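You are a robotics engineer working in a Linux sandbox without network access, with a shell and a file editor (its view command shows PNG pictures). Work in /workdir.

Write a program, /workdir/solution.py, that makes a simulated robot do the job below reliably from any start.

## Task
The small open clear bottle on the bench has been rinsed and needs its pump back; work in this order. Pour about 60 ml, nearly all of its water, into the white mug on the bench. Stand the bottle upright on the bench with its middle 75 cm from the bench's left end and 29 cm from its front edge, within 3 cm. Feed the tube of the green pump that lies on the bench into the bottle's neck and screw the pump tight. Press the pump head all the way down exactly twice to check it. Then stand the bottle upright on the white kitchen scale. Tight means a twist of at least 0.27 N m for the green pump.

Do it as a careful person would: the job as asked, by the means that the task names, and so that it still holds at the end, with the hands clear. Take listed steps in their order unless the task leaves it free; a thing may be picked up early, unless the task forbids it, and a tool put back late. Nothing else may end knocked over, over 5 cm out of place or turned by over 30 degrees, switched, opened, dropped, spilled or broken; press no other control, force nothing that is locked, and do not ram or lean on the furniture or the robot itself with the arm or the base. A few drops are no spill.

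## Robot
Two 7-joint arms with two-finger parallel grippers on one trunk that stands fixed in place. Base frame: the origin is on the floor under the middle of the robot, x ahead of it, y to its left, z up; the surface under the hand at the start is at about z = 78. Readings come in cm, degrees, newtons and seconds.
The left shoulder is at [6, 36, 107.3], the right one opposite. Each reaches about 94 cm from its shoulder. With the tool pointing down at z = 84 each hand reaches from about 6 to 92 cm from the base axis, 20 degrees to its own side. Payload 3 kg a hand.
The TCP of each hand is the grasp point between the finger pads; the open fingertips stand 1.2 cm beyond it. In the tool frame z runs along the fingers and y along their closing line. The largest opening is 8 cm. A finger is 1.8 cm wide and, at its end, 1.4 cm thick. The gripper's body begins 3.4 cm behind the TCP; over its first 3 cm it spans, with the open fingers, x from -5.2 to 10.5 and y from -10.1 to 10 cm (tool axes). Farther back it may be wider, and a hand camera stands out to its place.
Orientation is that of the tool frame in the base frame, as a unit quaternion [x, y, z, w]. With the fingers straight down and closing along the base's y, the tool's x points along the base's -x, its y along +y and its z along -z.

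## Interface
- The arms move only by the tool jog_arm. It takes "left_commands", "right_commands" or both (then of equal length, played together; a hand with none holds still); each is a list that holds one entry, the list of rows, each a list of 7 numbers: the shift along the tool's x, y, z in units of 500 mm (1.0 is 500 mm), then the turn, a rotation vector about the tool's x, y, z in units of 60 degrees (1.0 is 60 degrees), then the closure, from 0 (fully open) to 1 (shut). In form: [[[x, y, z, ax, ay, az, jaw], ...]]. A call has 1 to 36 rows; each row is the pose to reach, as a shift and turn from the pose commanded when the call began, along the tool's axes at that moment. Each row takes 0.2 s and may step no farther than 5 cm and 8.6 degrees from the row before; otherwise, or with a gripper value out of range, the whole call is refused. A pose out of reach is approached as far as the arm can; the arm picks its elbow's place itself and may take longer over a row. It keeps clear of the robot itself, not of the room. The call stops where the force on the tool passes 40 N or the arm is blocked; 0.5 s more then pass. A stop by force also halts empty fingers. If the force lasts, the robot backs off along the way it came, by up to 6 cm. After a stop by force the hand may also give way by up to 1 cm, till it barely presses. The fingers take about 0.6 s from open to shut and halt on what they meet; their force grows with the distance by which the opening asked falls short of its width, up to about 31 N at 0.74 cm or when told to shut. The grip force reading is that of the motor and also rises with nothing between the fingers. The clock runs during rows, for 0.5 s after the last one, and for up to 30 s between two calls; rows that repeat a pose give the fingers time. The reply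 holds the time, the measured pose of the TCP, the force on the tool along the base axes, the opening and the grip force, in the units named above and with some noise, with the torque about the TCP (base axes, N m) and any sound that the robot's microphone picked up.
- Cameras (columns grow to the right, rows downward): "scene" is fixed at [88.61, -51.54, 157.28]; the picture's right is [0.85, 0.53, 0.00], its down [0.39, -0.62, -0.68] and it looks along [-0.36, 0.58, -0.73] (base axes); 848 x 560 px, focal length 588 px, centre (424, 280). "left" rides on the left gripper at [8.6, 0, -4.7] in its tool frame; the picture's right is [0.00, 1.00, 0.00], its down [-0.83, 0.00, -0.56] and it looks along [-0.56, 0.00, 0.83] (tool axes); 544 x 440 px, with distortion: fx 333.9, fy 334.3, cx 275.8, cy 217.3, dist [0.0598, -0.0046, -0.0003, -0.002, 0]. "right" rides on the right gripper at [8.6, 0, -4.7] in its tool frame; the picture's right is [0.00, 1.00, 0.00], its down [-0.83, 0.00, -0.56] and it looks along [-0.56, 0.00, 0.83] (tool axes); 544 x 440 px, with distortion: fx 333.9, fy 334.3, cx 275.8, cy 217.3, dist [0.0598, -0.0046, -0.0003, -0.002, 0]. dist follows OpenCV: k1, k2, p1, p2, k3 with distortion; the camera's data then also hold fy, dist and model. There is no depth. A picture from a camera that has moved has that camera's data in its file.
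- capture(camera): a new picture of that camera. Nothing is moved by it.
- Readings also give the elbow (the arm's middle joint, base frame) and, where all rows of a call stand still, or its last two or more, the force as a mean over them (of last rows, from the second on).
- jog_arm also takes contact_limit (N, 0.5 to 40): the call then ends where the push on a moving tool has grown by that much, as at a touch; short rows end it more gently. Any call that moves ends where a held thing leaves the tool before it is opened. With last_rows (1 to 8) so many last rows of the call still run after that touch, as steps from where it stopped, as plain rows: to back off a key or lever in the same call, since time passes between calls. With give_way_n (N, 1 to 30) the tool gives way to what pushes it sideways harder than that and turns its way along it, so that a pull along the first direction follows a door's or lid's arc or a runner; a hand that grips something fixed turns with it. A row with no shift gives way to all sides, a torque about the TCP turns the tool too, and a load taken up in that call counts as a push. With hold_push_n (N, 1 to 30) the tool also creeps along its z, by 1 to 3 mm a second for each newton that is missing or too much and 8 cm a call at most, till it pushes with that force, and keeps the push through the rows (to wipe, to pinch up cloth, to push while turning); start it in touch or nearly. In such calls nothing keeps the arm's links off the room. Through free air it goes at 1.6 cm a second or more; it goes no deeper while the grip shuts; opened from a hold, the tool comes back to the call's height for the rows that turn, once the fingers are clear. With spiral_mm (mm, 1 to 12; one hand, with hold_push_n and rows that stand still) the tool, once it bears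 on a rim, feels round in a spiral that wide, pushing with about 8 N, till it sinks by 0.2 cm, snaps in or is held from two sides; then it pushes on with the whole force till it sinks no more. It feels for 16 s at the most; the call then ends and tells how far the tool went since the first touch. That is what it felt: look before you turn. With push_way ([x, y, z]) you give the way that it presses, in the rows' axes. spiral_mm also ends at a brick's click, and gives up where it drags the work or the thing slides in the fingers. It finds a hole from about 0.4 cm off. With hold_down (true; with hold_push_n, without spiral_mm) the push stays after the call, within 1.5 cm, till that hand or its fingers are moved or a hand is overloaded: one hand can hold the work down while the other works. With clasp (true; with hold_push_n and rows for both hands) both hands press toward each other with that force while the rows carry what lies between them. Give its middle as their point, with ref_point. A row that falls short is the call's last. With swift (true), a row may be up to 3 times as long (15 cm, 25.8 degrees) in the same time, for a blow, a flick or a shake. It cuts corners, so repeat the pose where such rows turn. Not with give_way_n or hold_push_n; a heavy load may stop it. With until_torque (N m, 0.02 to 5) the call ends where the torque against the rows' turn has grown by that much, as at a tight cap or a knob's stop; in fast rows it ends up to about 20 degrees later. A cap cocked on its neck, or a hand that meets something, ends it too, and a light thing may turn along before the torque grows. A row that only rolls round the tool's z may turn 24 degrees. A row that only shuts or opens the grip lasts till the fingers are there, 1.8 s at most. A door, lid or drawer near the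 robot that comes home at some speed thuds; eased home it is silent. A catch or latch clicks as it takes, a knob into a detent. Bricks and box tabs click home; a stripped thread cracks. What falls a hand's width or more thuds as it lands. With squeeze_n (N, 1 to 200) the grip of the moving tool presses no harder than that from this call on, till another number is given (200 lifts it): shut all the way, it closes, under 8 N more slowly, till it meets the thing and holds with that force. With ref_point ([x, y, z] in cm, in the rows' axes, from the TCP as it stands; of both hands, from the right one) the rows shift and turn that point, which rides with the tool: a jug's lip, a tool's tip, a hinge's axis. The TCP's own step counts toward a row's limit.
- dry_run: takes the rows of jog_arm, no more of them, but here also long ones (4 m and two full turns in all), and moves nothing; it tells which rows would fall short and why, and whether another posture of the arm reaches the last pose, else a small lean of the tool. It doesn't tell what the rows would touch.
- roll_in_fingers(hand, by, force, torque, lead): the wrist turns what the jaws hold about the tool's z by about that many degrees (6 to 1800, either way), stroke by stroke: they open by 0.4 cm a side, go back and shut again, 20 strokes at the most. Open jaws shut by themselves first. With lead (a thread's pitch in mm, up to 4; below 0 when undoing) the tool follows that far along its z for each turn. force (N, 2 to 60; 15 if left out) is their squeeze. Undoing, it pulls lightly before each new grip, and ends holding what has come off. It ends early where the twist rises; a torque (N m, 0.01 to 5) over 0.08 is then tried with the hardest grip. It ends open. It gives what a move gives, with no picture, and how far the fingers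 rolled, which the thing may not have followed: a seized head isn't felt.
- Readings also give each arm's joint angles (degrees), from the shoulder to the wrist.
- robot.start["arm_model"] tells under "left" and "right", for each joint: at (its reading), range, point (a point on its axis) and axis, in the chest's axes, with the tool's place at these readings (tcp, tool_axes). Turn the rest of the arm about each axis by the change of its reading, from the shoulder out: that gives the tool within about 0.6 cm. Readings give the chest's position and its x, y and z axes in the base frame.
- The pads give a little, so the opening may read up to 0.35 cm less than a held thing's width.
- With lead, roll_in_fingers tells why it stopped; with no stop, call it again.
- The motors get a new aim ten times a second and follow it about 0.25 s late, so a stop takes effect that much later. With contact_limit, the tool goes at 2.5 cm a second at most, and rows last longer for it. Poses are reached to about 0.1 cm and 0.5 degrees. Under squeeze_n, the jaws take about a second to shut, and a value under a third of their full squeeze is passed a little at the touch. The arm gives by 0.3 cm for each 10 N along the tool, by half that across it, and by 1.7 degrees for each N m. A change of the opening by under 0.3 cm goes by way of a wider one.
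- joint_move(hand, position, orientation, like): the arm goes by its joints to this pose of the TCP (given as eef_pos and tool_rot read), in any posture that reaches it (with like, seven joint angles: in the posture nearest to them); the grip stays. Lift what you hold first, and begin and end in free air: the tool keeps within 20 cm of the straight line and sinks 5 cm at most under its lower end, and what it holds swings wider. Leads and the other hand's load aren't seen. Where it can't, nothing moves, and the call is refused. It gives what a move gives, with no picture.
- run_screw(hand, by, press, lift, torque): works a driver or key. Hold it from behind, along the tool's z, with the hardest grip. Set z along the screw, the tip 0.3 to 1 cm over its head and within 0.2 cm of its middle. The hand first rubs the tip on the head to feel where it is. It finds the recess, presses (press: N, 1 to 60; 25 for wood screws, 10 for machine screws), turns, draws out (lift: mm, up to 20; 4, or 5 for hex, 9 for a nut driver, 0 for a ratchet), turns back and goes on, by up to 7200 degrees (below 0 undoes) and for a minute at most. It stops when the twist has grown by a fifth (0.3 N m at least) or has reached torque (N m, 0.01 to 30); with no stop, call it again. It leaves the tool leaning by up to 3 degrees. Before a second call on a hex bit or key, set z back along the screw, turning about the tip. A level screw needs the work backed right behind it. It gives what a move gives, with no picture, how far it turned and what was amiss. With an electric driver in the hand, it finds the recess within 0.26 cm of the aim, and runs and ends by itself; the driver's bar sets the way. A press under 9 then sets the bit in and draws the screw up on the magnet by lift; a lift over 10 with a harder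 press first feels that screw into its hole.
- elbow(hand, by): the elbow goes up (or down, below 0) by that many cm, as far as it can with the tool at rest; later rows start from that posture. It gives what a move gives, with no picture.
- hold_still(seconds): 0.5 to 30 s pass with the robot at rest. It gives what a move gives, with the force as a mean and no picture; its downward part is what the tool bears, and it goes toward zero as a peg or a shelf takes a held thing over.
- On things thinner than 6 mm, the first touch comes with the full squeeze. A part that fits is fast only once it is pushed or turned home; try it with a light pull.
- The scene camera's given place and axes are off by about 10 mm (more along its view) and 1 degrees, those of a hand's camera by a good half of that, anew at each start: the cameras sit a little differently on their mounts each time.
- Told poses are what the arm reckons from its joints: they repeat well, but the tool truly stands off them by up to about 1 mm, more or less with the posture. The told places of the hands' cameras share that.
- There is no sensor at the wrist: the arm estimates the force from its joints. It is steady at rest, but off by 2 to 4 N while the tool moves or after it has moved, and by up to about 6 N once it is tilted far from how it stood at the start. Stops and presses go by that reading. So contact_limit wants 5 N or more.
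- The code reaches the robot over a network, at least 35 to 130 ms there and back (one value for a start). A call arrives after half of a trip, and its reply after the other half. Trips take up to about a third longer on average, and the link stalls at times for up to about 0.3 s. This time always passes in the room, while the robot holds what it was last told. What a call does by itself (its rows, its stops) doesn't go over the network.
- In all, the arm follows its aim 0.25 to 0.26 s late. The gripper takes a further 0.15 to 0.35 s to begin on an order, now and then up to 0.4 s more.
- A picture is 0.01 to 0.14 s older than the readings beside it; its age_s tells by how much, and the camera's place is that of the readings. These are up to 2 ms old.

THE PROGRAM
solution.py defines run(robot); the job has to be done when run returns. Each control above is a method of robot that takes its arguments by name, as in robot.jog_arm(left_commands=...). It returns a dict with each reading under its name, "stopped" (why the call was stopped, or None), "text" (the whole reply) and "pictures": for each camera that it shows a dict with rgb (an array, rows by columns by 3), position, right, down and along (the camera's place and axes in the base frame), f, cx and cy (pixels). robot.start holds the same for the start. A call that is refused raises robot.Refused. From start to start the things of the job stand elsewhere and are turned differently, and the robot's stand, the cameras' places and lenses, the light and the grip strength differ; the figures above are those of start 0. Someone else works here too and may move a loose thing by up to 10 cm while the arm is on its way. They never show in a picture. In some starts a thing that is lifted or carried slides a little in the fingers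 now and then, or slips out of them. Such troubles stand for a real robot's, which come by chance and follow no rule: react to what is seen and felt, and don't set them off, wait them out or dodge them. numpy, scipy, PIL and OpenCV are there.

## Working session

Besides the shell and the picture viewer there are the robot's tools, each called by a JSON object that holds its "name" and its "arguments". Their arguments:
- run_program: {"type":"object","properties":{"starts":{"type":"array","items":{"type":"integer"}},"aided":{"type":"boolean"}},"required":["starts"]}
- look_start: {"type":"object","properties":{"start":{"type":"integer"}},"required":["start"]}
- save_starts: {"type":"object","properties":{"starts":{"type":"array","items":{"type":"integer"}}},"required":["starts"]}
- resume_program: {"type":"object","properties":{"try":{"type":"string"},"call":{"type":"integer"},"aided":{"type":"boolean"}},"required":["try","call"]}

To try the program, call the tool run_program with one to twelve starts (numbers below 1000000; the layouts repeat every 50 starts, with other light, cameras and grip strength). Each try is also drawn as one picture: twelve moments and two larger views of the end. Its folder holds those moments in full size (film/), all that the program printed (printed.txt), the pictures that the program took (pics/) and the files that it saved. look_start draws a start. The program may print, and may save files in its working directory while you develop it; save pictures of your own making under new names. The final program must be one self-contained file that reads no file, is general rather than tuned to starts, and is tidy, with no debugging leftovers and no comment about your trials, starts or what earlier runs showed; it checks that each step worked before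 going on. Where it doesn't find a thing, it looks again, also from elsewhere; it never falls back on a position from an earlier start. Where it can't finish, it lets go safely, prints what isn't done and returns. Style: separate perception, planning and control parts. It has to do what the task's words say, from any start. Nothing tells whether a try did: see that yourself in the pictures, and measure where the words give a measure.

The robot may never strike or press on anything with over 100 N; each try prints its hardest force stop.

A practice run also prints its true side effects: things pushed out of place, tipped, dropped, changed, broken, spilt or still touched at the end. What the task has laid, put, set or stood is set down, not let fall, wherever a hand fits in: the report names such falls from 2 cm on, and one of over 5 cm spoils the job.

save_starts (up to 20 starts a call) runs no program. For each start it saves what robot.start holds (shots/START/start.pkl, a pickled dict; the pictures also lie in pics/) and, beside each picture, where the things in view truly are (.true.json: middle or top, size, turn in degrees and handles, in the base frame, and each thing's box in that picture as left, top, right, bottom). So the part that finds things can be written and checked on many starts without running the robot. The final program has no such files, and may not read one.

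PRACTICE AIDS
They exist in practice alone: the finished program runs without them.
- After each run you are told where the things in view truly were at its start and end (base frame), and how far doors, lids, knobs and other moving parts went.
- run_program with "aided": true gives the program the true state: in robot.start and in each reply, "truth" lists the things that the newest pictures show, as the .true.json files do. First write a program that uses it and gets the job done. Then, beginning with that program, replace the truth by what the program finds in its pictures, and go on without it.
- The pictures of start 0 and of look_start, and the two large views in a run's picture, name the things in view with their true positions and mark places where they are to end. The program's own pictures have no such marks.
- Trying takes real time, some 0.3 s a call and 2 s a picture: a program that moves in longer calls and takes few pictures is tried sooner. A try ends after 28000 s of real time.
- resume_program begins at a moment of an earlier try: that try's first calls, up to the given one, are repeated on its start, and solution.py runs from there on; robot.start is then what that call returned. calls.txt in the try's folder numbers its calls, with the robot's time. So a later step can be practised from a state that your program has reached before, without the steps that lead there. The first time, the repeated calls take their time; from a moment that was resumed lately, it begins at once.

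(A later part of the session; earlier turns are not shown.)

```bash
cd /workdir && cat dev/parts/c_things.py
```

```text
def hide_fingers(view, tool, opening):
    tcp, axes = tool
    for side in (1, -1):
        tip = box((-0.95, 0.95), side * (opening / 2 + np.array([-0.02, 1.5])), (-0.6, 1.25))
        root = box((-1.2, 1.2), side * (opening / 2 + np.array([0.7, 3.2])), (-2.4,))
        view.hide(tcp + np.vstack([tip, root]) @ axes.T)


def find_bench_corner(view):
    """Front left corner of the bench and the direction from its front edge inward, or None."""
    red, warmth = blur(np.log(view.rgb[..., 0] + 6), 0.7), blur(view.warmth, 1.0)

    def edge(points, inward):
        """A step up in red or in warmth across each line of points, with wood behind it."""
        inner, outer = view.project(points + 0.4 * inward), view.project(points - 0.4 * inward)
        rise = np.maximum(sample(red, inner) - sample(red, outer), 2 * (sample(warmth, inner) - sample(warmth, outer)))
        wood = np.min([view.read(warmth, points + d * inward) for d in (0.8, 2.5, 5)], 0) > view.wood - 0.1
        return seen_mean(np.tanh(rise / 0.25) * wood, sample(view.free, inner) * sample(view.free, outer),
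                         0.6 * points.shape[1])

    below = at_height(view.origin, BENCH_Z)

    def front(lines):
        inward = heading(lines[:, 1])[:, None]
        along = np.cross(Z, inward) * np.linspace(-25, 20, 46)[:, None]
        return edge(below + lines[:, :1, None] * X + along, inward)

    (ahead, angle), front_fit = search(front, [-10, 0], [25, 6], [0.2, 0.5])
    start, inward = below + ahead * X, heading(angle)
    leftward = np.cross(Z, inward)
    (aside,), end_fit = search(
        lambda offsets: edge(start + offsets[:, :, None] * leftward + np.arange(1.0, 21)[:, None] * inward, -leftward),
        [20], [30], [0.2])
    return (start + aside * leftward, angle) if min(front_fit, end_fit) > 0.65 else None


BOTTLE_PROFILE = np.array([(0.4, 2.45, 1.9), (2.5, 2.45, 1.9), (4.6, 2.45, 1.9), (6.7, 2.45, 1.9), (8.8, 2.45, 1.9),
                           (9.5, 2.25, 1.8), (11.1, 1.25, 1.2), (11.6, 1.17, 1.17), (12.7, 1.17, 1.17)])
MOUTH_Z, MOUTH_RADIUS = 12.78, 1.15


def silhouette(eyes, profile, pieces):
    """Segments along the sides of an oval body (rows of z and half axes) as seen from each eye, and which exist."""
    ex, ey, ez = eyes.T[..., None]
    share = np.repeat(np.linspace(0, 1, pieces + 1), 2)[1:-1]
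    low, high = profile[:-1, None], profile[1:, None]
    z, a, b = (low + (high - low) * share[:, None]).reshape(-1, 3).T
    dz, da, db = np.repeat((high - low)[:, 0], len(share), 0).T
    grazing = (a * b - (z - ez) * (da * b + a * db) / (2 * dz)) / (np.hypot(b * ex, a * ey) + 1e-6)
    angle = np.arctan2(a * ey, b * ex) + np.array([1, -1])[:, None, None] * np.arccos(grazing.clip(-1, 1))
    points = np.stack([a * np.cos(angle), b * np.sin(angle), np.broadcast_to(z, angle.shape)], -1)
    exists = (np.abs(grazing) < 0.9).reshape(len(eyes), -1, 2).all(-1)
    return np.hstack(points).reshape(len(eyes), -1, 2, 3), np.hstack([exists, exists])


def yawed(degrees):
    """For each angle, the axes (as rows) of a thing that is turned so far about the upright."""
    x = heading(degrees)
    return np.stack([x, np.cross(Z, x), np.broadcast_to(Z, x.shape)], 1)


def bottle_outline(eye, poses):
    """Segments along the outline of standing bottles (rows of x, y, yaw) as seen from eye, and which exist."""
    feet, frames = places(poses), yawed(poses[:, 2])
    eyes = np.einsum("nij,nj->ni", frames, eye - feet)
    segments, exists = ([part] for part in silhouette(eyes, BOTTLE_PROFILE, 3))
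    steep = np.hypot(eyes[:, :1], eyes[:, 1:2]) < 0.45 * eyes[:, 2:]
    for shape, shows in ((ring(MOUTH_RADIUS, MOUTH_Z, 12), np.ones_like(steep)),
                         (ring(1, 8.8, 32) * [2.42, 1.87, 1], steep)):
        segments.append(np.broadcast_to(shape, (len(poses),) + shape.shape))
        exists.append(np.repeat(shows, len(shape), 1))
    return feet[:, None, None] + np.concatenate(segments, 1) @ frames[:, None], np.concatenate(exists, 1)


def fit_bottle(view, near, reach):
    """A standing bottle's (x, y, yaw) by its outline, and how well that fits."""
    def fit(spread):
        def score(poses):
            segments, exists = bottle_outline(view.origin, poses)
            values, seen = view.follows(segments, spread * view.pixels_per_cm(at_height(near, 85)))
            return seen_mean(values, seen * exists, 0.85 * exists.sum(1))
        return score

    pose, _ = search(fit(0.2), [near[0], near[1], 0], [reach, reach, 60], [0.3, 0.3, 60])
    pose, _ = refine(fit(0.12), pose, [0.15, 0.15, 30], 2)
    return refine(fit(0.04), pose, [0.08, 0.08, 10], 2)


def find_bottle(view, near, reach, allowed):
    """The bottle from above: a greyish patch on the wood with the bottle's outline, and the fit."""
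    size = view.pixels_per_cm(at_height(near, 83))
    patch = blur(view.neutral, 0.7 * size) - 1.5 * blur(view.neutral, 3.5 * size)
    patch -= 1.5 * np.maximum(blur(view.light, 0.5 * size) - view.wood_light, 0)

    def grey(xy):
        axis = places(xy)[:, None] + np.array([1.0, 3, 5, 7])[:, None] * Z
        return np.where(allowed(xy), seen_mean(view.read(patch, axis), view.read(view.free, axis), 4), -np.inf)

    fits = [fit_bottle(view, xy, 1.5) for xy in peaks(grey, near, reach, 0.7, 5, 4)]
    return max(((pose, fit + grey(pose[None])[0]) for pose, fit in fits), key=lambda f: f[1], default=(None, 0))


def find_mouth(view, expected, axes, span):
    """The bottle's mouth from close by: its middle, the bottle's lean about y of its expected axes, and the fit.

    span bounds the search: three shifts along these axes, and the lean.
    """
    eye = (view.origin - expected) @ axes
    near = bearing(eye)
    neck = np.concatenate([ring(MOUTH_RADIUS, 0, 48), ring(1.05, 0, 16, near - 100, near + 100),
                           ring(1.06, -1.53, 6, near + 135, near + 225), ring(1.28, -1.32, 12, near - 70, near + 70),
                           ring(1.18, -1.6, 12, near - 70, near + 70),
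                           silhouette(eye[None], np.array([(-1.2, 1.2, 1.2), (-0.15, 1.2, 1.2)]), 8)[0][0]])
    frames = yawed(np.arange(0, 180, 15.0))
    shoulders, exist = silhouette(frames @ eye, BOTTLE_PROFILE[3:7] - (MOUTH_Z, 0, 0), 4)
    shoulders = shoulders @ frames[:, None]

    def edges(shape, moves, sigma):
        leans = Rotation.from_rotvec(np.radians(moves[:, 3:]) * Y).as_matrix()
        points = moves[:, None, :3] + shape.reshape(-1, 3) @ leans.transpose(0, 2, 1)
        return view.follows((expected + points @ axes.T).reshape(len(moves), *shape.shape), sigma)

    def fit(sigma, whole):
        def score(moves):
            value = seen_mean(*edges(neck, moves, sigma), 80)
            if whole:
                values, seen = edges(shoulders, moves, sigma + 1)
                value = 0.7 * value + 0.3 * seen_mean(values, seen * exist, 14).max(1)
            return value - 0.03 * np.linalg.norm(moves[:, :3], axis=1) - 0.003 * np.abs(moves[:, 3])
        return score

    step = np.array([0.1, 0.08, 0.08, 4]) * (np.array(span) > 0)
    starts = [search(fit(4, False), [0, 0, height, 0], [*span[:2], span[2] / 5, span[3]], step + 1e-9)[0]
              for height in np.linspace(-0.8, 0.8, 5) * span[2]]
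    move, _ = max((refine(fit(2, True), start, step / 2, 1) for start in starts), key=lambda found: found[1])
    move, quality = refine(fit(1, True), move, step / 4, 2)
    return (expected + axes @ move[:3], move[3]), quality


MUG_RADIUS, MUG_TOP = 3.9, 87.5


def find_mug(view, near, reach, allowed, share=0.85):
    """Middle of the mug's rim, a thin white ring of which at least that share is in sight, and the fit."""
    edges = np.concatenate([ring(MUG_RADIUS, 0, 24), ring(MUG_RADIUS - 0.42, 0, 24)])
    spokes = heading(np.arange(0, 360, 15.0))
    size = view.pixels_per_cm(at_height(near, MUG_TOP))

    def fit(spread):
        def score(xy):
            middles = places(xy, MUG_TOP)[:, None]
            inner, top, outer = (view.project(middles + (MUG_RADIUS + d) * spokes) for d in (-0.9, -0.2, 0.5))
            ridge = sample(view.light, top) - (sample(view.light, inner) + sample(view.light, outer)) / 2
            white = seen_mean(np.clip(ridge / 0.3, -1, 1), sample(view.free, top), share * len(spokes))
            round_ = seen_mean(*view.follows(middles[:, None] + edges, spread * size), share * len(edges))
            return np.where(allowed(xy), (round_ + white) / 2, -np.inf)
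        return score

    fits = [refine(fit(0.06), xy, [0.2, 0.2], 3) for xy in peaks(fit(0.25), near, reach, 0.4, 5, 3)]
    return max(fits, key=lambda f: f[1], default=(None, 0))


SCALE_HALF, SCALE_TOP = np.array([11.0, 8.5, 0]), 79.8


def find_scale(view, near, reach, share=0.85):
    """The white scale's (x, y, yaw), with yaw pointing away from its keys, and the fit."""
    along = np.linspace(-0.8, 0.8, 9)
    border = np.array([(s, t, 0) for s in (1, -1) for t in along] + [(t, s, 0) for s in (1, -1) for t in along])
    outward = np.where(np.abs(border) == 1, border, 0)

    def laid(poses, shape):
        x = heading(poses[:, 2])[:, None]
        return places(poses, SCALE_TOP)[:, None] + shape[:, :1] * x + shape[:, 1:2] * np.cross(Z, x)

    def fit(margin):
        def score(poses):
            inner, outer = (view.project(laid(poses, border * SCALE_HALF + d * outward)) for d in (-margin, margin))
            step = np.tanh((sample(view.light, inner) - sample(view.light, outer)) / 0.3)
            return seen_mean(step * np.minimum(4 * sample(view.neutral, inner) + 0.3, 1),
                             sample(view.free, inner) * sample(view.free, outer), share * len(border))
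        return score

    pose, _ = search(fit(1.5), [near[0], near[1], 0], [reach, reach, 90], [1.5, 1.5, 10])
    pose, _ = refine(fit(0.8), pose, [1, 1, 5], 2)
    pose, quality = refine(fit(0.3), pose, [0.3, 0.3, 1.5], 2)
    keys = box(np.arange(-9.5, -6.9, 0.3), np.arange(-6.5, 6.6, 0.3), (0,))
    dark = (view.light - blur(view.light, 8) < -0.3) * view.free
    here, opposite = (view.read(dark, laid(pose[None], end * keys)).sum() for end in (1, -1))
    return pose + [0, 0, 180 * (opposite > here)], quality


def disc(radius, z, x=0.0):
    return radius * heading(np.arange(0, 360, 15.0)) + [x, 0, z]


COLLAR_RADIUS, COLLAR_FOOT, HEAD_TOP, TUBE_TIP, STROKE = 1.39, -0.73, 3.88, -11.8, 1.1
COLLAR_Z, TUBE_RADIUS = MOUTH_Z - 0.4, 0.2


def pump_parts():
    """Convex parts (corners, green or not) of the pump: origin in the collar, z toward the head, x along the spout."""
    return [(np.vstack([disc(COLLAR_RADIUS, COLLAR_FOOT), disc(COLLAR_RADIUS, 0.62), disc(1.27, 0.73)]), True),
            (np.vstack([disc(0.89, 0.73), disc(0.89, 0.92)]), False),
            (np.vstack([disc(0.3, 0.92), disc(0.3, 2.36)]), False),
            (np.vstack([disc(0.6, 2.36), disc(0.6, 3.3)]), True),
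            (np.vstack([disc(0.8, 3.25), disc(1.02, 3.52), disc(0.77, HEAD_TOP),
                        disc(0.38, 3.27, 2.5), disc(0.38, 3.6, 2.5)]), True)]


def fit_pump(view, pose_of, starts, steps):
    """Fits the pump's green silhouette; pose_of turns parameters into (origin, axes). Gives them and the overlap."""
    parts, steps = pump_parts(), np.array(steps)
    origin, axes = pose_of(starts[0])
    uv = view.project(origin + box((-3.6, 3.6), (-3.6, 3.6), (-2, 5)) @ axes.T)
    u0, v0 = np.maximum(uv.min(0), 0).astype(int)
    u1, v1 = np.maximum(uv.max(0), 0).astype(int)
    green = np.clip((view.green[v0:v1, u0:u1] - 0.22) / 0.3, 0, 1)
    if green.sum() < 20:
        return np.array(starts[0], float), 0.0
    enclosed = binary_fill_holes(view.green[v0:v1, u0:u1] > 0.15) & (green < 1)
    highlights = cv2.morphologyEx(enclosed.astype(np.uint8), cv2.MORPH_OPEN, np.ones((7, 7)))
    free = view.free[v0:v1, u0:u1] * (1 - highlights)
    green = green * free

    def overlap(parameters):
        origin, axes = pose_of(parameters)
        eye = (view.origin - origin) @ axes[:, 2]
        drawn = np.zeros(free.shape, np.uint8)
        for corners, is_green in sorted(parts, key=lambda part: -abs(part[0][:, 2].mean() - eye)):
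            outline = np.round((view.project(origin + corners @ axes.T) - [u0, v0]) * 16).astype(np.int32)
            cv2.fillConvexPoly(drawn, cv2.convexHull(outline), 255 * is_green, cv2.LINE_AA, 4)
        drawn = drawn * free / 255
        both = (drawn * green).sum()
        return float(both / (drawn.sum() + green.sum() - both))

    best = np.array(max(starts, key=overlap), float)
    simplex = np.vstack([np.zeros(len(best)), np.eye(len(best))])
    for scale in (1.0, 0.4):
        result = minimize(lambda move: -overlap(best + move * steps), simplex[0], method="Nelder-Mead",
                          options={"initial_simplex": scale * simplex, "xatol": 0.02, "fatol": 1e-4, "maxfev": 250})
        best = best + result.x * steps
    return best, -result.fun


def lying_pump(parameters):
    """Pose of a pump on the bench from (x, y, direction of the head, roll of the spout from straight up)."""
    x, y, yaw, roll = parameters
    spout = turn(heading(yaw), roll) @ Z
    return np.array([x, y, BENCH_Z + 1.4]), np.column_stack([spout, np.cross(heading(yaw), spout), heading(yaw)])


def green_patches(view, near, reach, z):
    """Middles, taken to be at height z, of the strongly green patches that are about as large as the pump."""
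    green = (view.green > 0.4) & (view.free > 0)
    gap = int(1.8 * view.pixels_per_cm(at_height(near, z))) + 1
    count, labels = cv2.connectedComponents(cv2.dilate(green.astype(np.uint8), np.ones((gap, gap), np.uint8)))
    for label in range(1, count):
        rows, columns = np.nonzero((labels == label) & green)
        if len(rows) >= 25:
            spots = view.on_level(np.c_[columns, rows], z)
            if apart(spots.mean(0), near) < reach and 0.8 < np.linalg.norm(spots.std(0)) < 4.5:
                yield spots.mean(0)


def fit_lying_pump(view, starts):
    return fit_pump(view, lying_pump, starts, [0.4, 0.4, 10, 20])


def find_pump(view, near, reach):
    """Parameters of the pump lying on the bench, and the fit."""
    fits = [fit_lying_pump(view, [(*(middle - 1.3 * heading(yaw))[:2], yaw, roll)
                                  for yaw in range(0, 360, 15) for roll in (-112, 112)])
            for middle in green_patches(view, near, reach, BENCH_Z + 1.4)]
    return max(fits, key=lambda f: f[1], default=(None, 0))


def find_collar(view, expected, axes):
    """Middle of the pump's collar from close by, by its sides and its lower edge, and the fit; axes are the pump's."""
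    eye = (view.origin - expected) @ axes
    half = np.degrees(np.arccos(COLLAR_RADIUS / np.hypot(*eye[:2])))
    first, last = bearing(eye) - half, bearing(eye) + half
    heights = np.linspace(-0.62, 0.5, 15)[:, None] * Z
    line = np.vstack([COLLAR_RADIUS * heading(first) + heights[::-1],
                      (COLLAR_RADIUS - 0.02) * heading(np.linspace(first, last, 21)) + COLLAR_FOOT * Z,
                      COLLAR_RADIUS * heading(last) + heights])
    shape = np.stack([line[:-1], line[1:]], 1)
    green = np.maximum(view.rgb[..., 1] - np.maximum(view.rgb[..., 0], view.rgb[..., 2]), 0)
    green = np.minimum(green / max(np.percentile(green, 97), 30), 1)

    def fit(width):
        image = blur(green, 0.6 * width)

        def score(shifts):
            uv = view.project(expected + (shifts[:, None, None] + shape) @ axes.T)
            middle, normal = across(uv[:, :, 0], uv[:, :, 1])
            inner, outer = middle + width * normal, middle - width * normal
            return seen_mean(np.tanh(2 * (sample(image, inner) - sample(image, outer))),
                             sample(view.free, inner) * sample(view.free, outer), 30)
        return score

    shift, _ = search(fit(7), [0, 0, 0], [0.9, 0.9, 1.2], [0.1, 0.1, 0.1])
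    shift, _ = refine(fit(3), shift, [0.06, 0.06, 0.06], 2)
    shift, quality = refine(fit(1.8), shift, [0.03, 0.03, 0.03], 3)
    return expected + axes @ shift, quality


def find_tube(view, before, expected):
    """Tip of the pump's upright tube from close by, by the two dark lines it adds to the view before, and the fit."""
    ahead = unit((expected - view.origin) * (1, 1, 0))
    axes = np.column_stack([ahead, np.cross(Z, ahead), Z])
    edges = box((0,), (-TUBE_RADIUS, TUBE_RADIUS), np.linspace(0.25, 1.2, 24))
    change = view.light - before.light
    dark = cv2.GaussianBlur(change, (0, 0), 2.5, sigmaY=2) - cv2.GaussianBlur(change, (0, 0), 0.8, sigmaY=2)

    def score(shifts):
        points = expected + (places(shifts, 0)[:, None] + edges) @ axes.T
        return np.tanh(view.read(dark, points) / 0.03).reshape(len(shifts), 2, -1).mean(2).min(1)

    shift, _ = search(score, [0, 0], [1.4, 1.6], [0.08, 0.012])
    shift, quality = refine(score, shift, [0.04, 0.004], 2)
    return expected + axes[:, :2] @ shift, quality


def find_capped_bottle(view, near, reach, ground):
    """Foot of the bottle that stands at the height ground, by the pump that is on it, and the fit."""
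    fits = []
    for middle in green_patches(view, near, reach, ground + COLLAR_Z + 1.6):
        place, fit = fit_pump(view, lambda p: (at_height(p, ground + COLLAR_Z), turn(Z, p[2])),
                              [(*(middle - 0.4 * heading(yaw))[:2], yaw) for yaw in range(0, 360, 30)], [0.4, 0.4, 20])
        fits.append((at_height(place, ground), fit))
    return max(fits, key=lambda f: f[1], default=(None, 0))


def find_held_pump(view, tool):
    """Collar and tube's tip, in the tool's axes, of the pump between the fingers, and the fit."""
    def in_tool(parameters):
        x, z, pitch, roll = parameters
        return np.array([x, 0, z]), hand_frame(0, pitch).T @ turn(Z, roll)

    def pose_of(parameters):
        origin, axes = in_tool(parameters)
        return tool[0] + tool[1] @ origin, tool[1] @ axes

    starts = list(itertools.product((0, -0.6), (0.25, 0.75), (14,), range(0, 360, 30)))
    parameters, fit = fit_pump(view, pose_of, starts, [0.2, 0.15, 3, 10])
    collar, axes = in_tool(parameters)
    return (collar, collar + TUBE_TIP * axes[:, 2]), fit


SURE = {"bottle": 0.7, "outline": 0.33, "mouth": 0.28, "collar": 0.45, "mug": 0.72, "near mug": 0.55, "scale": 0.6,
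        "pump": 0.72, "held pump": 0.65, "tube": 0.3}
SEARCHED = {"bottle": 30, "mug": 42, "scale": 36, "pump": 45}
```

```bash
cd /workdir && cat dev/parts/d_plan.py
```

```text
SIDES = {"left": 1, "right": -1}
CAMERA = np.array([8.6, 0, -4.7])
PAD_MIDDLE = 0.3
PUMP_PITCH = 14
THREAD_LEAD, THREAD_DEPTH = 0.33, 0.5
CARRY_Z, CLEAR_Z = 96.0, 104.0

Grip = namedtuple("Grip", "yaw pitch height lead")
Solid = namedtuple("Solid", "middle yaw half radius top")


def filled(xs, ys, zs, step=1.5):
    return box(*(np.linspace(low, high, int((high - low) / step) + 2) for low, high in (xs, ys, zs)))


HAND_POINTS = np.vstack([
    filled((-1, 1), (-5.4, 5.4), (-3.4, 1.2)), filled((-2.3, 2.3), (-10.1, 10.1), (-6, -3.4)),
    filled((-3.2, 3.2), (-10.1, 10.1), (-10, -6)), filled((-5.2, -2), (-2.3, 2.3), (-8, -3.4)),
    filled((7, 10.5), (-1.5, 1.5), (-7, -3.4)), *(disc(5.5, z) for z in range(-26, -10, 3))])


def distances(points, solid):
    """How far points are outside an upright solid with a rounded footprint."""
    local = ((points - at_height(solid.middle, 0)) @ turn(Z, solid.yaw))[:, :2]
    aside = np.linalg.norm(np.maximum(np.abs(local) - solid.half, 0), axis=1) - solid.radius
    above = points[:, 2] - solid.top
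    return np.hypot(np.maximum(aside, 0), np.maximum(above, 0)) + np.minimum(np.maximum(aside, above), 0)


def clearance(poses, solids):
    """Least distance of the hand, along the way through these poses, from the solids."""
    points = np.vstack([tcp + HAND_POINTS @ axes.T for tcp, axes in interpolated(poses[0], poses, 2, 10)])
    return min((distances(points, solid).min() for solid in solids), default=np.inf)


def solids_of(known):
    """The room that the known things take up."""
    shapes = {"mug": lambda mug: Solid(mug, 0, 0, MUG_RADIUS, MUG_TOP),
              "scale": lambda scale: Solid(scale, scale[2], SCALE_HALF[:2], 0, SCALE_TOP + 0.4),
              "pump": lambda pump: Solid(pump[:2] - 4 * heading(pump[2])[:2], pump[2], (6.5, 0), 2.5, BENCH_Z + 3),
              "bottle": lambda foot: Solid(foot, 0, 0, 2.5, foot[2] + MOUTH_Z)}
    return {name: shapes[name](place) for name, place in known.items()}


def handle_ring(mug):
    """The ring that the mug's handle may be anywhere in."""
    return Solid(mug, 0, 0, 7.8, MUG_TOP - 1)


def shoulder(side):
    return np.array([6.0, 36.0 * SIDES[side], 107.3])


def seen_from_shoulder(side, place):
    return bearing(at_height(place, 0) - shoulder(side))


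def goal_on_bench(corner, inward):
    return corner + 29 * heading(inward) - 75 * heading(inward + 90)


def camera_pose(eye, yaw, pitch):
    """Tool pose that puts the hand's camera at eye; it looks straight down at a pitch of 56."""
    axes = hand_frame(yaw, pitch)
    return np.asarray(eye, float) - axes @ CAMERA, axes


def park_pose(side):
    return np.array([50.0, 42.0 * SIDES[side], 118.0]), hand_frame(180, 90)


def corner_poses():
    return [camera_pose(eye, 180, 58) for eye in ((45, 45, 130), (45, 60, 132), (35, 50, 136), (55, 32, 132))]


def survey_poses(goal):
    """Hands and poses to look over the work from, the likeliest first."""
    stands = (("left", -5, 14, 74), ("right", -5, -20, 78), ("right", -2, -16, 94), ("left", -2, 12, 92),
              ("left", -8, 2, 62), ("left", -2, 26, 80), ("right", -8, -6, 62), ("right", -2, -32, 80))
    middle = np.array([min(goal[0], 61), goal[1], 128])
    return [(side, camera_pose(middle + (x, y, 0), 180, pitch)) for side, x, y, pitch in stands]


def way_out(side, tcp, axes):
    """Poses that draw a low hand back and up, and turn a level one's fingers down."""
    pitch, yaw = np.degrees(np.arctan2(-axes[2, 2], axes[2, 0])), bearing(np.cross(Z, axes[:, 1]))
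    poses = []
    if pitch < 45 and tcp[2] < CLEAR_Z - 4:
        tcp = tcp - 8 * heading(yaw) + Z
        poses.append((tcp, axes))
    if tcp[2] < CLEAR_Z - 1:
        tcp = at_height(tcp, CLEAR_Z)
        poses.append((tcp, axes))
    if pitch < 45:
        poses.append((tcp, hand_frame(yaw + 35 * np.sign(wrap(yaw - seen_from_shoulder(side, tcp))), 56)))
    return poses


def pour_grips(side, place):
    """Backhand grips, which leave the wrist room to tip the bottle."""
    sign = SIDES[side]
    return [Grip(seen_from_shoulder(side, place) + sign * (58 + more), 8, 6.5, sign)
            for more in (0, 10, -10, 20, -20, 30, 40)]


def hold_grips(side, place):
    """Low, level forehand grips, which leave the other hand room at the neck."""
    return [Grip(-SIDES[side] * yaw, 0, 6.2, -SIDES[side]) for yaw in (60, 50, 70, 42, 80, 90)]


def by_room(grips, foot, known):
    """The grips that keep the hand off the other things, those with ample room first."""
    solids = [solid for name, solid in solids_of(known).items() if name != "bottle"]
    handles = [handle_ring(known["mug"])] if "mug" in known else []
    free = [grip for grip in grips if clearance(grip_approach(foot, grip), solids) > 0.2]
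    return sorted(free, key=lambda grip: -min(clearance(grip_approach(foot, grip), handles), 0.8))


def grip_pose(foot, grip, back=0.0, up=0.0):
    return foot + (grip.height + up) * Z - (PAD_MIDDLE + back) * heading(grip.yaw), hand_frame(grip.yaw, grip.pitch)


def grip_approach(foot, grip):
    """Poses from looking down on the bottle, by way of looking at its side, to the grip."""
    between = grip_pose(foot, grip, 12, 9)[0], hand_frame(grip.yaw + 12 * grip.lead, 30)
    return [camera_pose(foot + 30 * Z, grip.yaw + 35 * grip.lead, 56), between,
            grip_pose(foot, grip, 9, 1.5), grip_pose(foot, grip)]


def carried_to(foot, grip, mouth):
    """Tool pose that has the held bottle, with its mouth there in the tool's axes, upright on foot."""
    axes = hand_frame(grip.yaw, grip.pitch)
    return foot + MOUTH_Z * Z - axes @ mouth, axes


POUR_STYLES = ((40, 56, 64), (34, 58, 70), (28, 62, 76), (48, 62, 76), (20, 65, 80))


def pour_pose(side, grip, mouth, mug, style, tilt):
    """Tool pose with the bottle tipped by tilt and its lip over the mug; the hand stays above the handle."""
    sign, (outward, spin, last_spin) = SIDES[side], style
    upright = hand_frame(0, grip.pitch)
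    axes = turn(Y, tilt) @ turn(Z, sign * np.interp(tilt, (85, 115), (spin, last_spin))) @ upright
    axes = turn(Z, seen_from_shoulder(side, mug) + sign * outward - bearing(axes[:, 2])) @ axes
    along = axes @ upright.T @ Z
    height = np.interp(tilt, (30, 50, 70, 90, 115), (12.5, 10, 7, 4.8, 3)) + 0.08 * (spin - 56)
    lip = at_height(mug, MUG_TOP + height) - 1.3 * unit(along * (1, 1, 0))
    return lip - MOUTH_RADIUS * unit(along * along[2] - Z) - axes @ mouth, axes


def mug_lookout(side, grip, mouth, mug, style):
    """A pose on the way to pouring from which the mug shows beside the held bottle."""
    axes = pour_pose(side, grip, mouth, mug, style, 25)[1]
    return at_height(mug, MUG_TOP) - axes @ (CAMERA + (-12.5, 11 * SIDES[side], 16.5)), axes


def pump_approach(pump):
    """Poses from looking down on the lying pump to gripping its collar, the camera on the head's side."""
    collar, axes = lying_pump(pump)[0], hand_frame(pump[2], 90 + PUMP_PITCH)
    at = collar + 0.25 * Z
    return [camera_pose(collar + 30 * Z + 8 * heading(pump[2]), pump[2], 74),
            (at + 13 * Z + 3 * heading(pump[2]), axes), (at + 4 * Z, axes), (at, axes)]


def pump_upright(collar, yaw, held):
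    """Tool pose that has the held pump upright with its collar there."""
    axes = hand_frame(yaw, PUMP_PITCH)
    axes = Rotation.align_vectors([Z], [axes @ unit(held.collar - held.tip)])[0].as_matrix() @ axes
    return collar - axes @ held.collar, axes


def pump_waiting(goal):
    """Poses that swing the lifted pump upright, off to the right of the bottle."""
    tcp = at_height(goal, CLEAR_Z) + (-3, -23, 0)
    return [(tcp, hand_frame(100, 70)), (tcp, hand_frame(70, PUMP_PITCH))]


def stroke_yaws(collar, hold):
    """First and last yaw of a screwing stroke: within the right arm's reach and clear of the left hand."""
    ahead = seen_from_shoulder("right", collar)
    return min(ahead + 96, hold.yaw + 190), max(ahead + 21, hold.yaw + 110)


def collar_pose(collar, yaw, back=0.0):
    return collar - (0.25 + back) * heading(yaw), hand_frame(yaw, PUMP_PITCH)


def press_pose(collar, above):
    """The shut fingers upright, their tips that far above the pump's head."""
    return collar + (HEAD_TOP + 1.2 + above) * Z, hand_frame(140, 90)


def pan_of(scale):
    return at_height(scale, SCALE_TOP) + 1.8 * heading(scale[2])


def scale_lookout(scale):
    """A place for the right camera from which the scale shows beside the left hand."""
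    return camera_pose(at_height(scale, 119) - (4, 30, 0), 250, 92)


def swung(pose, pivot, degrees, drop):
    """The pose turned about the upright through pivot, and lowered."""
    rotation = turn(Z, degrees)
    return pivot + rotation @ (pose[0] - pivot) - drop * Z, rotation @ pose[1]


def interpolated(start, poses, step, angle):
    """Poses along straight lines through the given ones, no farther apart than step and angle."""
    dense = []
    for (p0, r0), (p1, r1) in zip([start] + list(poses), poses):
        rotation = Rotation.from_matrix(r0.T @ r1).as_rotvec()
        count = int(np.ceil(max(np.linalg.norm(p1 - p0) / step, np.degrees(np.linalg.norm(rotation)) / angle, 1)))
        dense += [(p0 + (p1 - p0) * share, r0 @ Rotation.from_rotvec(rotation * share).as_matrix())
                  for share in np.arange(1, count + 1) / count]
    return dense


def angle_between(a, b):
    return float(np.degrees(Rotation.from_matrix(a.T @ b).magnitude()))
```

```bash
cd /workdir && sed -n 1,290p dev/parts/e_control.py
```

```text
OPEN, AJAR, SHUT = 0.0, 0.42, 1.0
TIGHT = 0.36
TRIES = 5

HeldBottle = namedtuple("HeldBottle", "grip mouth home")
HeldPump = namedtuple("HeldPump", "collar tip home")


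class Missed(Exception):
    """A step did not work out; it may be tried again."""


def check(condition, trouble):
    if not condition:
        raise Missed(trouble)


class Hand:
    """One arm with its gripper and camera; both hands share the dict of the latest readings."""

    def __init__(self, robot, readings, side):
        self.robot, self.readings, self.side = robot, readings, side
        self.jaw, self.load = OPEN, None
        self.shots, self.mount, self.wood = [], None, None
        self.eye = self.in_tool(robot.start["pictures"][side]["position"])
        self.view_of(robot.start["pictures"][side])

    def reading(self, name):
        return np.array(self.readings[f"{self.side}_{name}"])

    @property
    def pose(self):
        return self.reading("eef_pos"), Rotation.from_quat(self.reading("tool_rot")).as_matrix()

    def in_tool(self, point):
        tcp, axes = self.pose
        return axes.T @ (point - tcp)

    def in_base(self, point):
        tcp, axes = self.pose
        return tcp + axes @ point

    def commands(self, poses):
        tcp, axes = self.pose
        rows = [[*(axes.T @ (p - tcp) / 50), *(Rotation.from_matrix(axes.T @ r).as_rotvec(degrees=True) / 60), self.jaw]
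                for p, r in poses]
        return {f"{self.side}_commands": [np.round(rows, 5).tolist()]}

    def reaches(self, poses):
        return "every row is in reach" in self.robot.dry_run(**self.commands(poses))["text"]

    def follow(self, poses, step, angle, **options):
        """Goes through the poses in as few calls as may be; gives the reason if it was stopped."""
        ahead = interpolated(self.pose, poses, step, angle)
        while ahead:
            axes = self.pose[1]
            batch = list(itertools.takewhile(lambda pose: angle_between(axes, pose[1]) < 100, ahead[:36]))
            ahead = ahead[len(batch):]
            reply = self.robot.jog_arm(**self.commands(batch), **options)
            self.readings.update(reply)
            if self.load and ("left the tool" in (reply["stopped"] or "") or self.reading("opening") < 1.5):
                self.load = None
                raise Missed(f"what the {self.side} hand held slipped out of it")
            if reply["stopped"]:
                return reply["stopped"]
            tcp, axes = self.pose
            check(np.linalg.norm(tcp - batch[-1][0]) < 2.5 and angle_between(axes, batch[-1][1]) < 8,
                  f"the {self.side} arm fell short")
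        return None

    def move(self, *poses, step=4.5, angle=7):
        stopped = self.follow(poses, step, angle)
        check(not stopped, stopped)

    def feel(self, pose, limit=6, step=0.25):
        """Goes slowly toward the pose; tells whether something was touched on the way."""
        return bool(self.follow([pose], step, 3, contact_limit=limit))

    def grip(self, jaw, squeeze=200):
        self.jaw = jaw
        self.readings.update(self.robot.jog_arm(**self.commands([self.pose]), squeeze_n=squeeze))
        return self.reading("opening")

    def rest(self, seconds=0.5):
        self.readings.update(self.robot.hold_still(seconds=seconds))

    def look(self):
        self.rest()
        return self.view_of(self.robot.capture(camera=self.side)["pictures"][self.side])

    def view_of(self, picture):
        """Makes a view of a new picture; the first ones with open fingers also tell how the camera is mounted."""
        picture, opening = dict(picture, position=self.in_base(self.eye)), float(self.reading("opening"))
        if len(self.shots) < 5 and (opening > 7.5 or not self.shots):
            self.shots.append((picture, self.pose, opening))
            self.mount = find_mount(self.shots)[0]
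        overview = picture["position"][2] > 120
        view = View(picture, self.mount, None if overview else self.wood)
        self.wood = view.wood, view.wood_light
        hide_fingers(view, self.pose, opening)
        return view

    def park(self):
        """Opens the fingers, draws them back from what they reach round, and goes out of the way."""
        if self.jaw != OPEN:
            self.grip(OPEN)
        tcp, axes = self.pose
        if np.linalg.norm(tcp - park_pose(self.side)[0]) > 2:
            self.move(*way_out(self.side, tcp, axes), park_pose(self.side))


class Job:
    """The steps of the job. Each one first sees to what it needs, so that it can be tried again."""

    def __init__(self, robot):
        readings = dict(robot.start)
        self.left, self.right = self.hands = [Hand(robot, readings, side) for side in SIDES]
        self.goal = None
        self.known = {}
        self.capped = False
        self.mismatch = np.zeros(3)
        self.presses = 0

    # Finding things

    def find_goal(self):
        self.right.park()
        for pose in corner_poses():
            self.left.move(pose)
            corner = find_bench_corner(self.left.look())
            if corner:
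                self.goal = goal_on_bench(*corner)
                return
        raise Missed("the bench's corner is not to be seen")

    def sight(self, name, view, near, reach):
        """Looks for a thing in this view; notes its place and gives it if it is there."""
        others = [solid for other, solid in solids_of(self.known).items() if other in ("mug", "scale") and other != name]

        def vacant(xy):
            return np.all([distances(places(xy), solid) > 1.5 for solid in others] + [np.ones(len(xy))], 0)

        if name == "bottle" and self.capped:
            on_scale = not vacant(np.array([near]))[0]
            place, fit = find_capped_bottle(view, near, reach, SCALE_TOP if on_scale else BENCH_Z)
        elif name == "bottle":
            place, fit = find_bottle(view, near, reach, vacant)
            place = None if place is None else at_height(place, BENCH_Z)
        elif name == "mug":
            place, fit = find_mug(view, near, reach, vacant)
        else:
            place, fit = {"pump": find_pump, "scale": find_scale}[name](view, near, reach)
        if fit < SURE[name]:
            return None
        self.known[name] = place
        return place

    def survey(self, *names):
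        """Looks over the bench with the empty hands, from one place after another, till these things are found."""
        for side, pose in survey_poses(self.goal):
            hand = self.left if side == "left" else self.right
            missing = [name for name in names if name not in self.known]
            if missing and not hand.load:
                self.make_room(hand)
                hand.move(*way_out(side, *hand.pose), pose)
                view = hand.look()
                for name in missing:
                    self.sight(name, view, self.goal, SEARCHED[name])

    def place_of(self, name):
        self.survey(name)
        check(name in self.known, f"the {name} is not to be seen")
        return self.known[name]

    def look_down_on(self, name, hand, pose_over):
        """Goes to the pose over a thing and follows the thing till it is seen right there."""
        for _ in range(4):
            place = self.place_of(name)
            self.make_room(hand)
            hand.move(*way_out(hand.side, *hand.pose), pose_over(place))
            del self.known[name]
            seen = self.sight(name, hand.look(), place, 14)
            if seen is not None and apart(seen, place) < 3:
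                return seen
        raise Missed(f"the {name} is not where it seemed to be")

    def make_room(self, hand):
        other = self.right if hand is self.left else self.left
        if not other.load:
            other.park()

    # Handling the bottle

    def see_mouth(self, hand, grip, guess, view=None):
        """The mouth of the bottle between the fingers, in the tool's axes."""
        view = view or hand.look()
        tcp, axes = hand.pose
        upright = axes @ hand_frame(0, grip.pitch).T
        if self.capped:
            sunk = (MOUTH_Z - COLLAR_Z) * upright[:, 2]
            collar, fit = find_collar(view, tcp + axes @ guess - sunk, upright)
            mouth = collar + sunk
        else:
            mouth, fit = find_mouth(view, tcp + axes @ guess, upright, [0.9, 0.5, 1.2])
        check(fit > SURE["collar" if self.capped else "mouth"], "the bottle's neck is not to be seen in the fingers")
        return axes.T @ (mouth - tcp)

    def follow_mouth(self, hand, view=None):
        """Notes how the bottle sits in the hand by now, and gives its mouth in the base frame."""
        hand.load = hand.load._replace(mouth=self.see_mouth(hand, hand.load.grip, hand.load.mouth, view))
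        tcp, axes = hand.pose
        return tcp + axes @ hand.load.mouth

    def grips_at(self, hand, foot, kind):
        grips = by_room(kind(hand.side, foot), foot, self.known)
        check(grips, "there is no room for the hand beside the bottle")
        return grips

    def take_bottle(self, hand, kind):
        """Grips the standing bottle, with a look from above, one from the side and one between the fingers."""
        foot = self.look_down_on("bottle", hand, lambda at: grip_approach(at, self.grips_at(hand, at, kind)[0])[0])
        grip = next((g for g in self.grips_at(hand, foot, kind) if hand.reaches(grip_approach(foot, g))), None)
        check(grip, "the bottle is out of reach")
        hand.move(*grip_approach(foot, grip)[1:3])
        if not self.capped:
            place, fit = fit_bottle(hand.look(), foot, 2.4)
            check(fit > SURE["outline"], "the bottle is not in front of the fingers")
            foot = at_height(place, BENCH_Z)
        hand.move(grip_pose(foot, grip, 6, 0.4), grip_pose(foot, grip), step=2)
        tcp, axes = hand.pose
        mouth = self.see_mouth(hand, grip, axes.T @ (foot + MOUTH_Z * Z - tcp))
        foot = self.known["bottle"] = at_height(tcp + axes @ mouth, foot[2])
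        if apart(grip_pose(foot, grip)[0], tcp) > 0.15:
            hand.move(grip_pose(foot, grip))
        check(3.2 < hand.grip(SHUT) < 5.2, "the fingers did not close on the bottle")
        tcp, axes = hand.pose
        hand.load = HeldBottle(grip, axes.T @ (foot + MOUTH_Z * Z - tcp) * (1, 0, 1), foot)
        self.follow_mouth(hand)

    def lift_bottle(self, hand):
        tcp, axes = hand.pose
        self.known.pop("bottle", None)
        if tcp[2] < CARRY_Z - 1:
            hand.move((at_height(tcp, CARRY_Z), axes), step=1.5)
        self.follow_mouth(hand)

    def hover(self, hand, foot):
        """Carries the bottle to hang upright a little above foot, turned so that the hand has room there."""
        self.lift_bottle(hand)
        held = hand.load.grip
        kind = pour_grips if held.pitch else hold_grips
        for grip in self.grips_at(hand, foot, kind):
            tcp, axes = carried_to(foot, grip, hand.load.mouth)
            path = [(at_height(tcp, CARRY_Z), axes), (tcp + 2 * Z, axes)]
            if hand.reaches(path + grip_approach(foot, grip)[::-1]):
                hand.load = hand.load._replace(grip=grip)
                return hand.move(*path, step=3)
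        raise Missed("the bottle's place is out of reach")

    def set_down(self, hand, foot):
        """Lowers the hovering bottle by feel till it stands, and keeps hold of it."""
        self.follow_mouth(hand)
        for _ in range(3):
            touched = hand.feel(carried_to(foot - Z, hand.load.grip, hand.load.mouth))
            mouth = self.follow_mouth(hand)
            if touched and abs(mouth[2] - foot[2] - MOUTH_Z) < 0.6:
                self.known["bottle"] = at_height(mouth, foot[2])
                hand.load = hand.load._replace(home=self.known["bottle"])
                return
        raise Missed("the bottle did not come to stand")

    def release_bottle(self, hand):
        """Lets go of the standing bottle, and gives its place as seen from above."""
        grip, foot = hand.load.grip, self.known.pop("bottle")
        hand.load = None
        hand.grip(OPEN)
        tcp, axes = hand.pose
        hand.move((tcp - 4 * heading(grip.yaw) + 0.4 * Z, axes), *grip_approach(foot, grip)[2::-1], step=3)
        seen = self.sight("bottle", hand.look(), foot, 6)
        check(seen is not None, "the bottle does not stand where it was let go")
        return seen

    def holder(self):
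        return next((hand for hand in self.hands if isinstance(hand.load, HeldBottle)), None)

    # Handling the pump

    def see_pump(self):
```

```bash
cd /workdir && sed -n 290,600p dev/parts/e_control.py
```

```text
    def see_pump(self):
        """Notes how the pump sits in the right hand by now."""
        hand = self.right
        (collar, tip), fit = find_held_pump(hand.look(), hand.pose)
        check(fit > SURE["held pump"], "the pump is not to be seen in the fingers")
        hand.load = hand.load._replace(collar=collar, tip=tip)
        check(abs(collar[0]) < 1 and -0.5 < collar[2] < 1.1 and -1 < tip[2] - collar[2] < 7,
              "the pump sits badly in the fingers")

    def take_pump(self):
        """Picks the lying pump up by its collar and swings it upright."""
        hand = self.right
        pump = self.look_down_on("pump", hand, lambda at: pump_approach(at)[0])
        solids = solids_of(self.known)
        check(clearance(pump_approach(pump), [solids[name] for name in solids if name != "pump"]) > 0.3,
              "there is no room for the hand at the pump")
        hand.move(pump_approach(pump)[1])
        pump = self.sight("pump", hand.look(), pump, 4)
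        check(pump is not None, "the pump is not under the fingers")
        hand.jaw = 0.3
        hand.move(pump_approach(pump)[2])
        seen, fit = fit_lying_pump(hand.look(), [pump])
        check(fit > SURE["pump"] and apart(seen, pump) < 0.6, "the pump is not between the fingers")
        check(not hand.feel(pump_approach(pump)[3], 8, 0.5), "the fingers met something on their way to the pump")
        check(abs(hand.grip(SHUT) - 2 * COLLAR_RADIUS) < 0.3, "the fingers did not close on the pump's collar")
        hand.load = HeldPump(None, None, pump)
        tcp, axes = hand.pose
        hand.move((tcp + 4 * Z, axes), step=1)
        self.see_pump()
        hand.move((at_height(tcp, CLEAR_Z), axes), *pump_waiting(self.goal))

    def lay_pump_down(self):
        hand = self.right
        tcp, axes = pump_approach(hand.load.home)[3]
        hand.move(*pump_waiting(self.goal)[::-1], (at_height(tcp, CLEAR_Z), axes), (tcp + 4 * Z, axes))
        hand.feel((tcp, axes))
        hand.load = None
        hand.grip(0.3)
        hand.move((tcp + 8 * Z, axes))

    def aim_tube(self, mouth, yaw, before):
        """Brings the tube's tip just over the mouth, as the left camera sees both, with the pump upright."""
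        left, right = self.hands
        for _ in range(4):
            right.feel(pump_upright(mouth + (0.6 - TUBE_TIP) * Z, yaw, right.load), step=0.5)
            tip, fit = find_tube(left.look(), before, right.in_base(right.load.tip))
            check(fit > SURE["tube"], "the tube is not to be seen over the bottle")
            right.load = right.load._replace(tip=right.in_tool(tip))
            if apart(tip, mouth) < 0.3:
                return
        raise Missed("the tube does not come over the mouth")

    def seat_collar(self, mouth, yaw):
        """Centres the collar over the mouth, as the left camera sees both, and lowers it; tells if it went on."""
        left, right = self.hands

        def seen():
            collar, fit = find_collar(left.look(), right.in_base(right.load.collar), np.eye(3))
            check(fit > SURE["collar"], "the pump's collar is not to be seen over the bottle")
            return collar

        for _ in range(3):
            self.mismatch = (right.in_base(right.load.collar) - seen()) * (1, 1, 0)
            right.move(pump_upright(mouth + self.mismatch + 1.2 * Z, yaw, right.load))
            touched = right.feel(pump_upright(mouth + self.mismatch - 0.8 * Z, yaw, right.load), step=0.15)
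            if touched and (seen() - mouth)[2] < 0.4:
                return True
            right.move(pump_upright(mouth + self.mismatch + 1.3 * Z, yaw, right.load))
        return False

    def twist(self):
        """The torque about the upright between the two hands, give or take a steady offset."""
        self.right.rest(0.8)
        return (self.right.reading("ft_torque")[2] - self.left.reading("ft_torque")[2]) / 2

    def hold_bottle(self):
        if self.holder() is not self.left:
            self.take_bottle(self.left, hold_grips)

    def see_collar(self):
        """The collar on the held bottle, as the right hand reckons places."""
        return self.follow_mouth(self.left) - (MOUTH_Z - COLLAR_Z) * Z + self.mismatch

    # The steps

    def pour(self):
        self.survey("scale", "mug", "pump", "bottle")
        mug = self.place_of("mug")
        hand = min(self.hands, key=lambda hand: apart(shoulder(hand.side), mug))
        self.take_bottle(hand, pour_grips)
        self.lift_bottle(hand)

        def tipped(style, *tilts):
            return [pour_pose(hand.side, hand.load.grip, hand.load.mouth, mug, style, tilt) for tilt in tilts]

        def lookout(style):
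            return mug_lookout(hand.side, hand.load.grip, hand.load.mouth, mug, style)

        for _ in range(3):
            style = next((s for s in POUR_STYLES if hand.reaches([lookout(s)] + tipped(s, 30, 50, 70, 85, 100, 115))), None)
            check(style, "the mug is out of reach")
            hand.move(lookout(style), step=3)
            view, aimed_at = hand.look(), self.known.pop("mug")
            self.follow_mouth(hand, view)
            mug, fit = find_mug(view, aimed_at, 13, lambda xy: True, 0.6)
            check(fit > SURE["near mug"], "the mug is not where it was")
            self.known["mug"] = mug
            if apart(mug, aimed_at) < 2:
                break
        else:
            raise Missed("the mug does not stay in its place")
        hand.move(*tipped(style, 30, 50), step=2, angle=5)
        view = hand.look()
        self.follow_mouth(hand, view)
        check(find_mug(view, mug, 0.8, lambda xy: True, 0.4)[1] > SURE["near mug"] - 0.2, "the mug is not under the bottle")
        hand.move(*tipped(style, 60, 70), angle=4)
        hand.move(*tipped(style, 78, 85, 92, 100, 108, 115), angle=1.8)
        hand.rest(2)
        hand.move(*tipped(style, 100, 85, 70, 50, 30), lookout(style), step=3, angle=6)

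    def stand_on_bench(self):
        if not self.holder():
            self.take_bottle(self.left, hold_grips)
        hand = self.holder()
        self.hover(hand, self.goal)
        self.set_down(hand, self.goal)
        check(apart(self.release_bottle(hand), self.goal) < 1.5, "the bottle stands off its place")

    def feed_tube(self):
        left, right = self.hands
        if clearance(pump_approach(self.place_of("pump")), [solids_of({"bottle": self.place_of("bottle")})["bottle"]]) < 1:
            self.hold_bottle()
            self.lift_bottle(left)
            left.move((left.pose[0] + 20 * Y, left.pose[1]), step=3)
        self.take_pump()
        self.hold_bottle()
        if apart(self.follow_mouth(left), self.goal) > 2:
            self.hover(left, self.goal)
            self.set_down(left, self.goal)
        yaw = stroke_yaws(self.goal, left.load.grip)[0]
        for _ in range(3):
            before = left.look()
            mouth = self.follow_mouth(left, before)
            self.see_pump()
            right.move(pump_upright(mouth + (2 - TUBE_TIP) * Z, yaw, right.load), step=3)
            self.see_pump()
            self.aim_tube(mouth, yaw, before)
            if not any(right.feel(pump_upright(mouth + height * Z, yaw, right.load), step=step)
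                       for height, step in ((4.2, 0.5), (1.3, 0.25))) and self.seat_collar(mouth, yaw):
                self.capped, right.load = True, None
                del self.known["pump"]
                return
            tcp, axes = right.pose
            right.move((at_height(tcp, CLEAR_Z + 1), axes), step=2)
        raise Missed("the tube does not go into the neck")

    def screw_tight(self):
        right = self.right
        self.hold_bottle()
        collar = self.see_collar()
        first, last = stroke_yaws(collar, self.left.load.grip)
        for _ in range(18):
            if right.jaw != SHUT:
                if apart(right.pose[0], collar) > 2:
                    tcp, axes = collar_pose(collar, first - 30, 8)
                    right.move(*way_out("right", tcp, axes)[::-1], (tcp, axes), collar_pose(collar, first - 30))
                right.move(collar_pose(collar, first))
                collar = self.see_collar()
                check(abs(right.grip(SHUT, 30) - 2 * COLLAR_RADIUS) < 0.3, "the fingers did not close on the collar")
            angles = np.linspace(0, first - last, 16)[1:]
            right.follow([swung(right.pose, collar, -a, THREAD_LEAD * a / 360) for a in angles], 1, 7,
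                         until_torque=0.3, squeeze_n=30)
            gripped = self.twist()
            right.grip(AJAR)
            if gripped - self.twist() > TIGHT:
                right.move(collar_pose(collar, first - 20))
                check(self.see_collar()[2] < BENCH_Z + COLLAR_Z + 0.25, "the pump jammed before it was down")
                return
            collar = collar - THREAD_LEAD * (first - last) / 360 * Z
        raise Missed("the pump does not get tight")

    def press_twice(self):
        right = self.right
        self.hold_bottle()
        collar = self.see_collar()
        right.move(*way_out("right", *right.pose), press_pose(collar, 9))
        right.grip(SHUT)
        right.move(press_pose(collar, 1))
        while self.presses < 2:
            check(right.feel(press_pose(collar, -0.8), 5, 0.15), "the pump's head is not under the fingers")
            unloaded = right.reading("contact_force")[2] - 6
            right.feel(press_pose(collar, -STROKE - 2.2), 22, 0.2)
            sunk = press_pose(collar, 0)[0][2] - right.pose[0][2]
            pushed = right.reading("contact_force")[2] - unloaded
            self.presses += sunk > 0.8 * STROKE
            right.move(press_pose(collar, 2), step=0.6)
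            right.move(press_pose(collar, 1))
            check(sunk > STROKE - 0.2 and pushed > 18, "the pump's head did not go all the way down")
        right.move(press_pose(collar, 9))

    def stand_on_scale(self):
        left, right = self.hands
        scale = self.place_of("scale")
        self.hold_bottle()
        right.move(*way_out("right", *right.pose), scale_lookout(scale))
        for hovering in (False, True, True):
            if hovering:
                self.hover(left, pan_of(scale))
            view, aimed_at = right.look(), self.known.pop("scale")
            view.hide(left.pose[0] + HAND_POINTS @ left.pose[1].T)
            scale, fit = find_scale(view, aimed_at, 13, 0.5)
            check(fit > SURE["scale"], "the scale is not where it was")
            scale[2] += 180 * (abs(wrap(scale[2] - aimed_at[2])) > 90)
            self.known["scale"] = scale
            if hovering and apart(scale, aimed_at) < 1.5:
                break
        else:
            raise Missed("the scale does not stay in its place")
        self.set_down(left, pan_of(scale))
        right.park()
        foot = self.release_bottle(left)
        check(foot[2] == SCALE_TOP and apart(foot, pan_of(scale)) < 3.5, "the bottle stands off the scale's pan")

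    # Letting go

    def let_go(self):
        """Puts back what is held and parks both hands; a hand that can't put its load down keeps it."""
        def clear_right():
            if isinstance(self.right.load, HeldPump):
                tcp, axes = self.right.pose
                self.right.move((at_height(tcp, max(tcp[2], CLEAR_Z)), axes), step=2)
                self.right.move(pump_waiting(self.goal)[-1])
            elif not self.right.load:
                self.right.park()

        def put_bottle_back():
            hand = self.holder()
            if hand:
                (here, turned), (tcp, axes) = hand.pose, carried_to(hand.load.home, hand.load.grip, hand.load.mouth)
                if np.linalg.norm(here - tcp) > 1:
                    hand.move((at_height(here, max(here[2], CARRY_Z) + 1), turned), (at_height(tcp, CARRY_Z), axes),
                              (tcp + 5 * Z, axes), step=3)
                    hand.feel((tcp - 0.6 * Z, axes))
                self.known["bottle"], hand.load = hand.load.home, None
            for hand in self.hands:
                if not hand.load:
                    hand.park()

        def put_pump_back():
            if isinstance(self.right.load, HeldPump):
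                self.lay_pump_down()
                self.right.park()

        for action in (clear_right, put_bottle_back, put_pump_back):
            try:
                action()
            except Exception as trouble:
                print("While letting go:", trouble)


STEPS = (("find the bottle's place on the bench", Job.find_goal),
         ("pour the water into the mug", Job.pour),
         ("stand the bottle on its place", Job.stand_on_bench),
         ("feed the pump's tube into the neck", Job.feed_tube),
         ("screw the pump tight", Job.screw_tight),
         ("press the pump twice", Job.press_twice),
         ("stand the bottle on the scale", Job.stand_on_scale))


def run(robot):
    job = Job(robot)
    for index, (name, step) in enumerate(STEPS):
        for _ in range(TRIES):
            try:
                step(job)
                break
            except Exception as trouble:
                print(f"Could not {name}: {trouble}")
                job.let_go()
        else:
            print("Not done:", "; ".join(name for name, _ in STEPS[index:]))
            return
    job.let_go()
    print("Done.")
```

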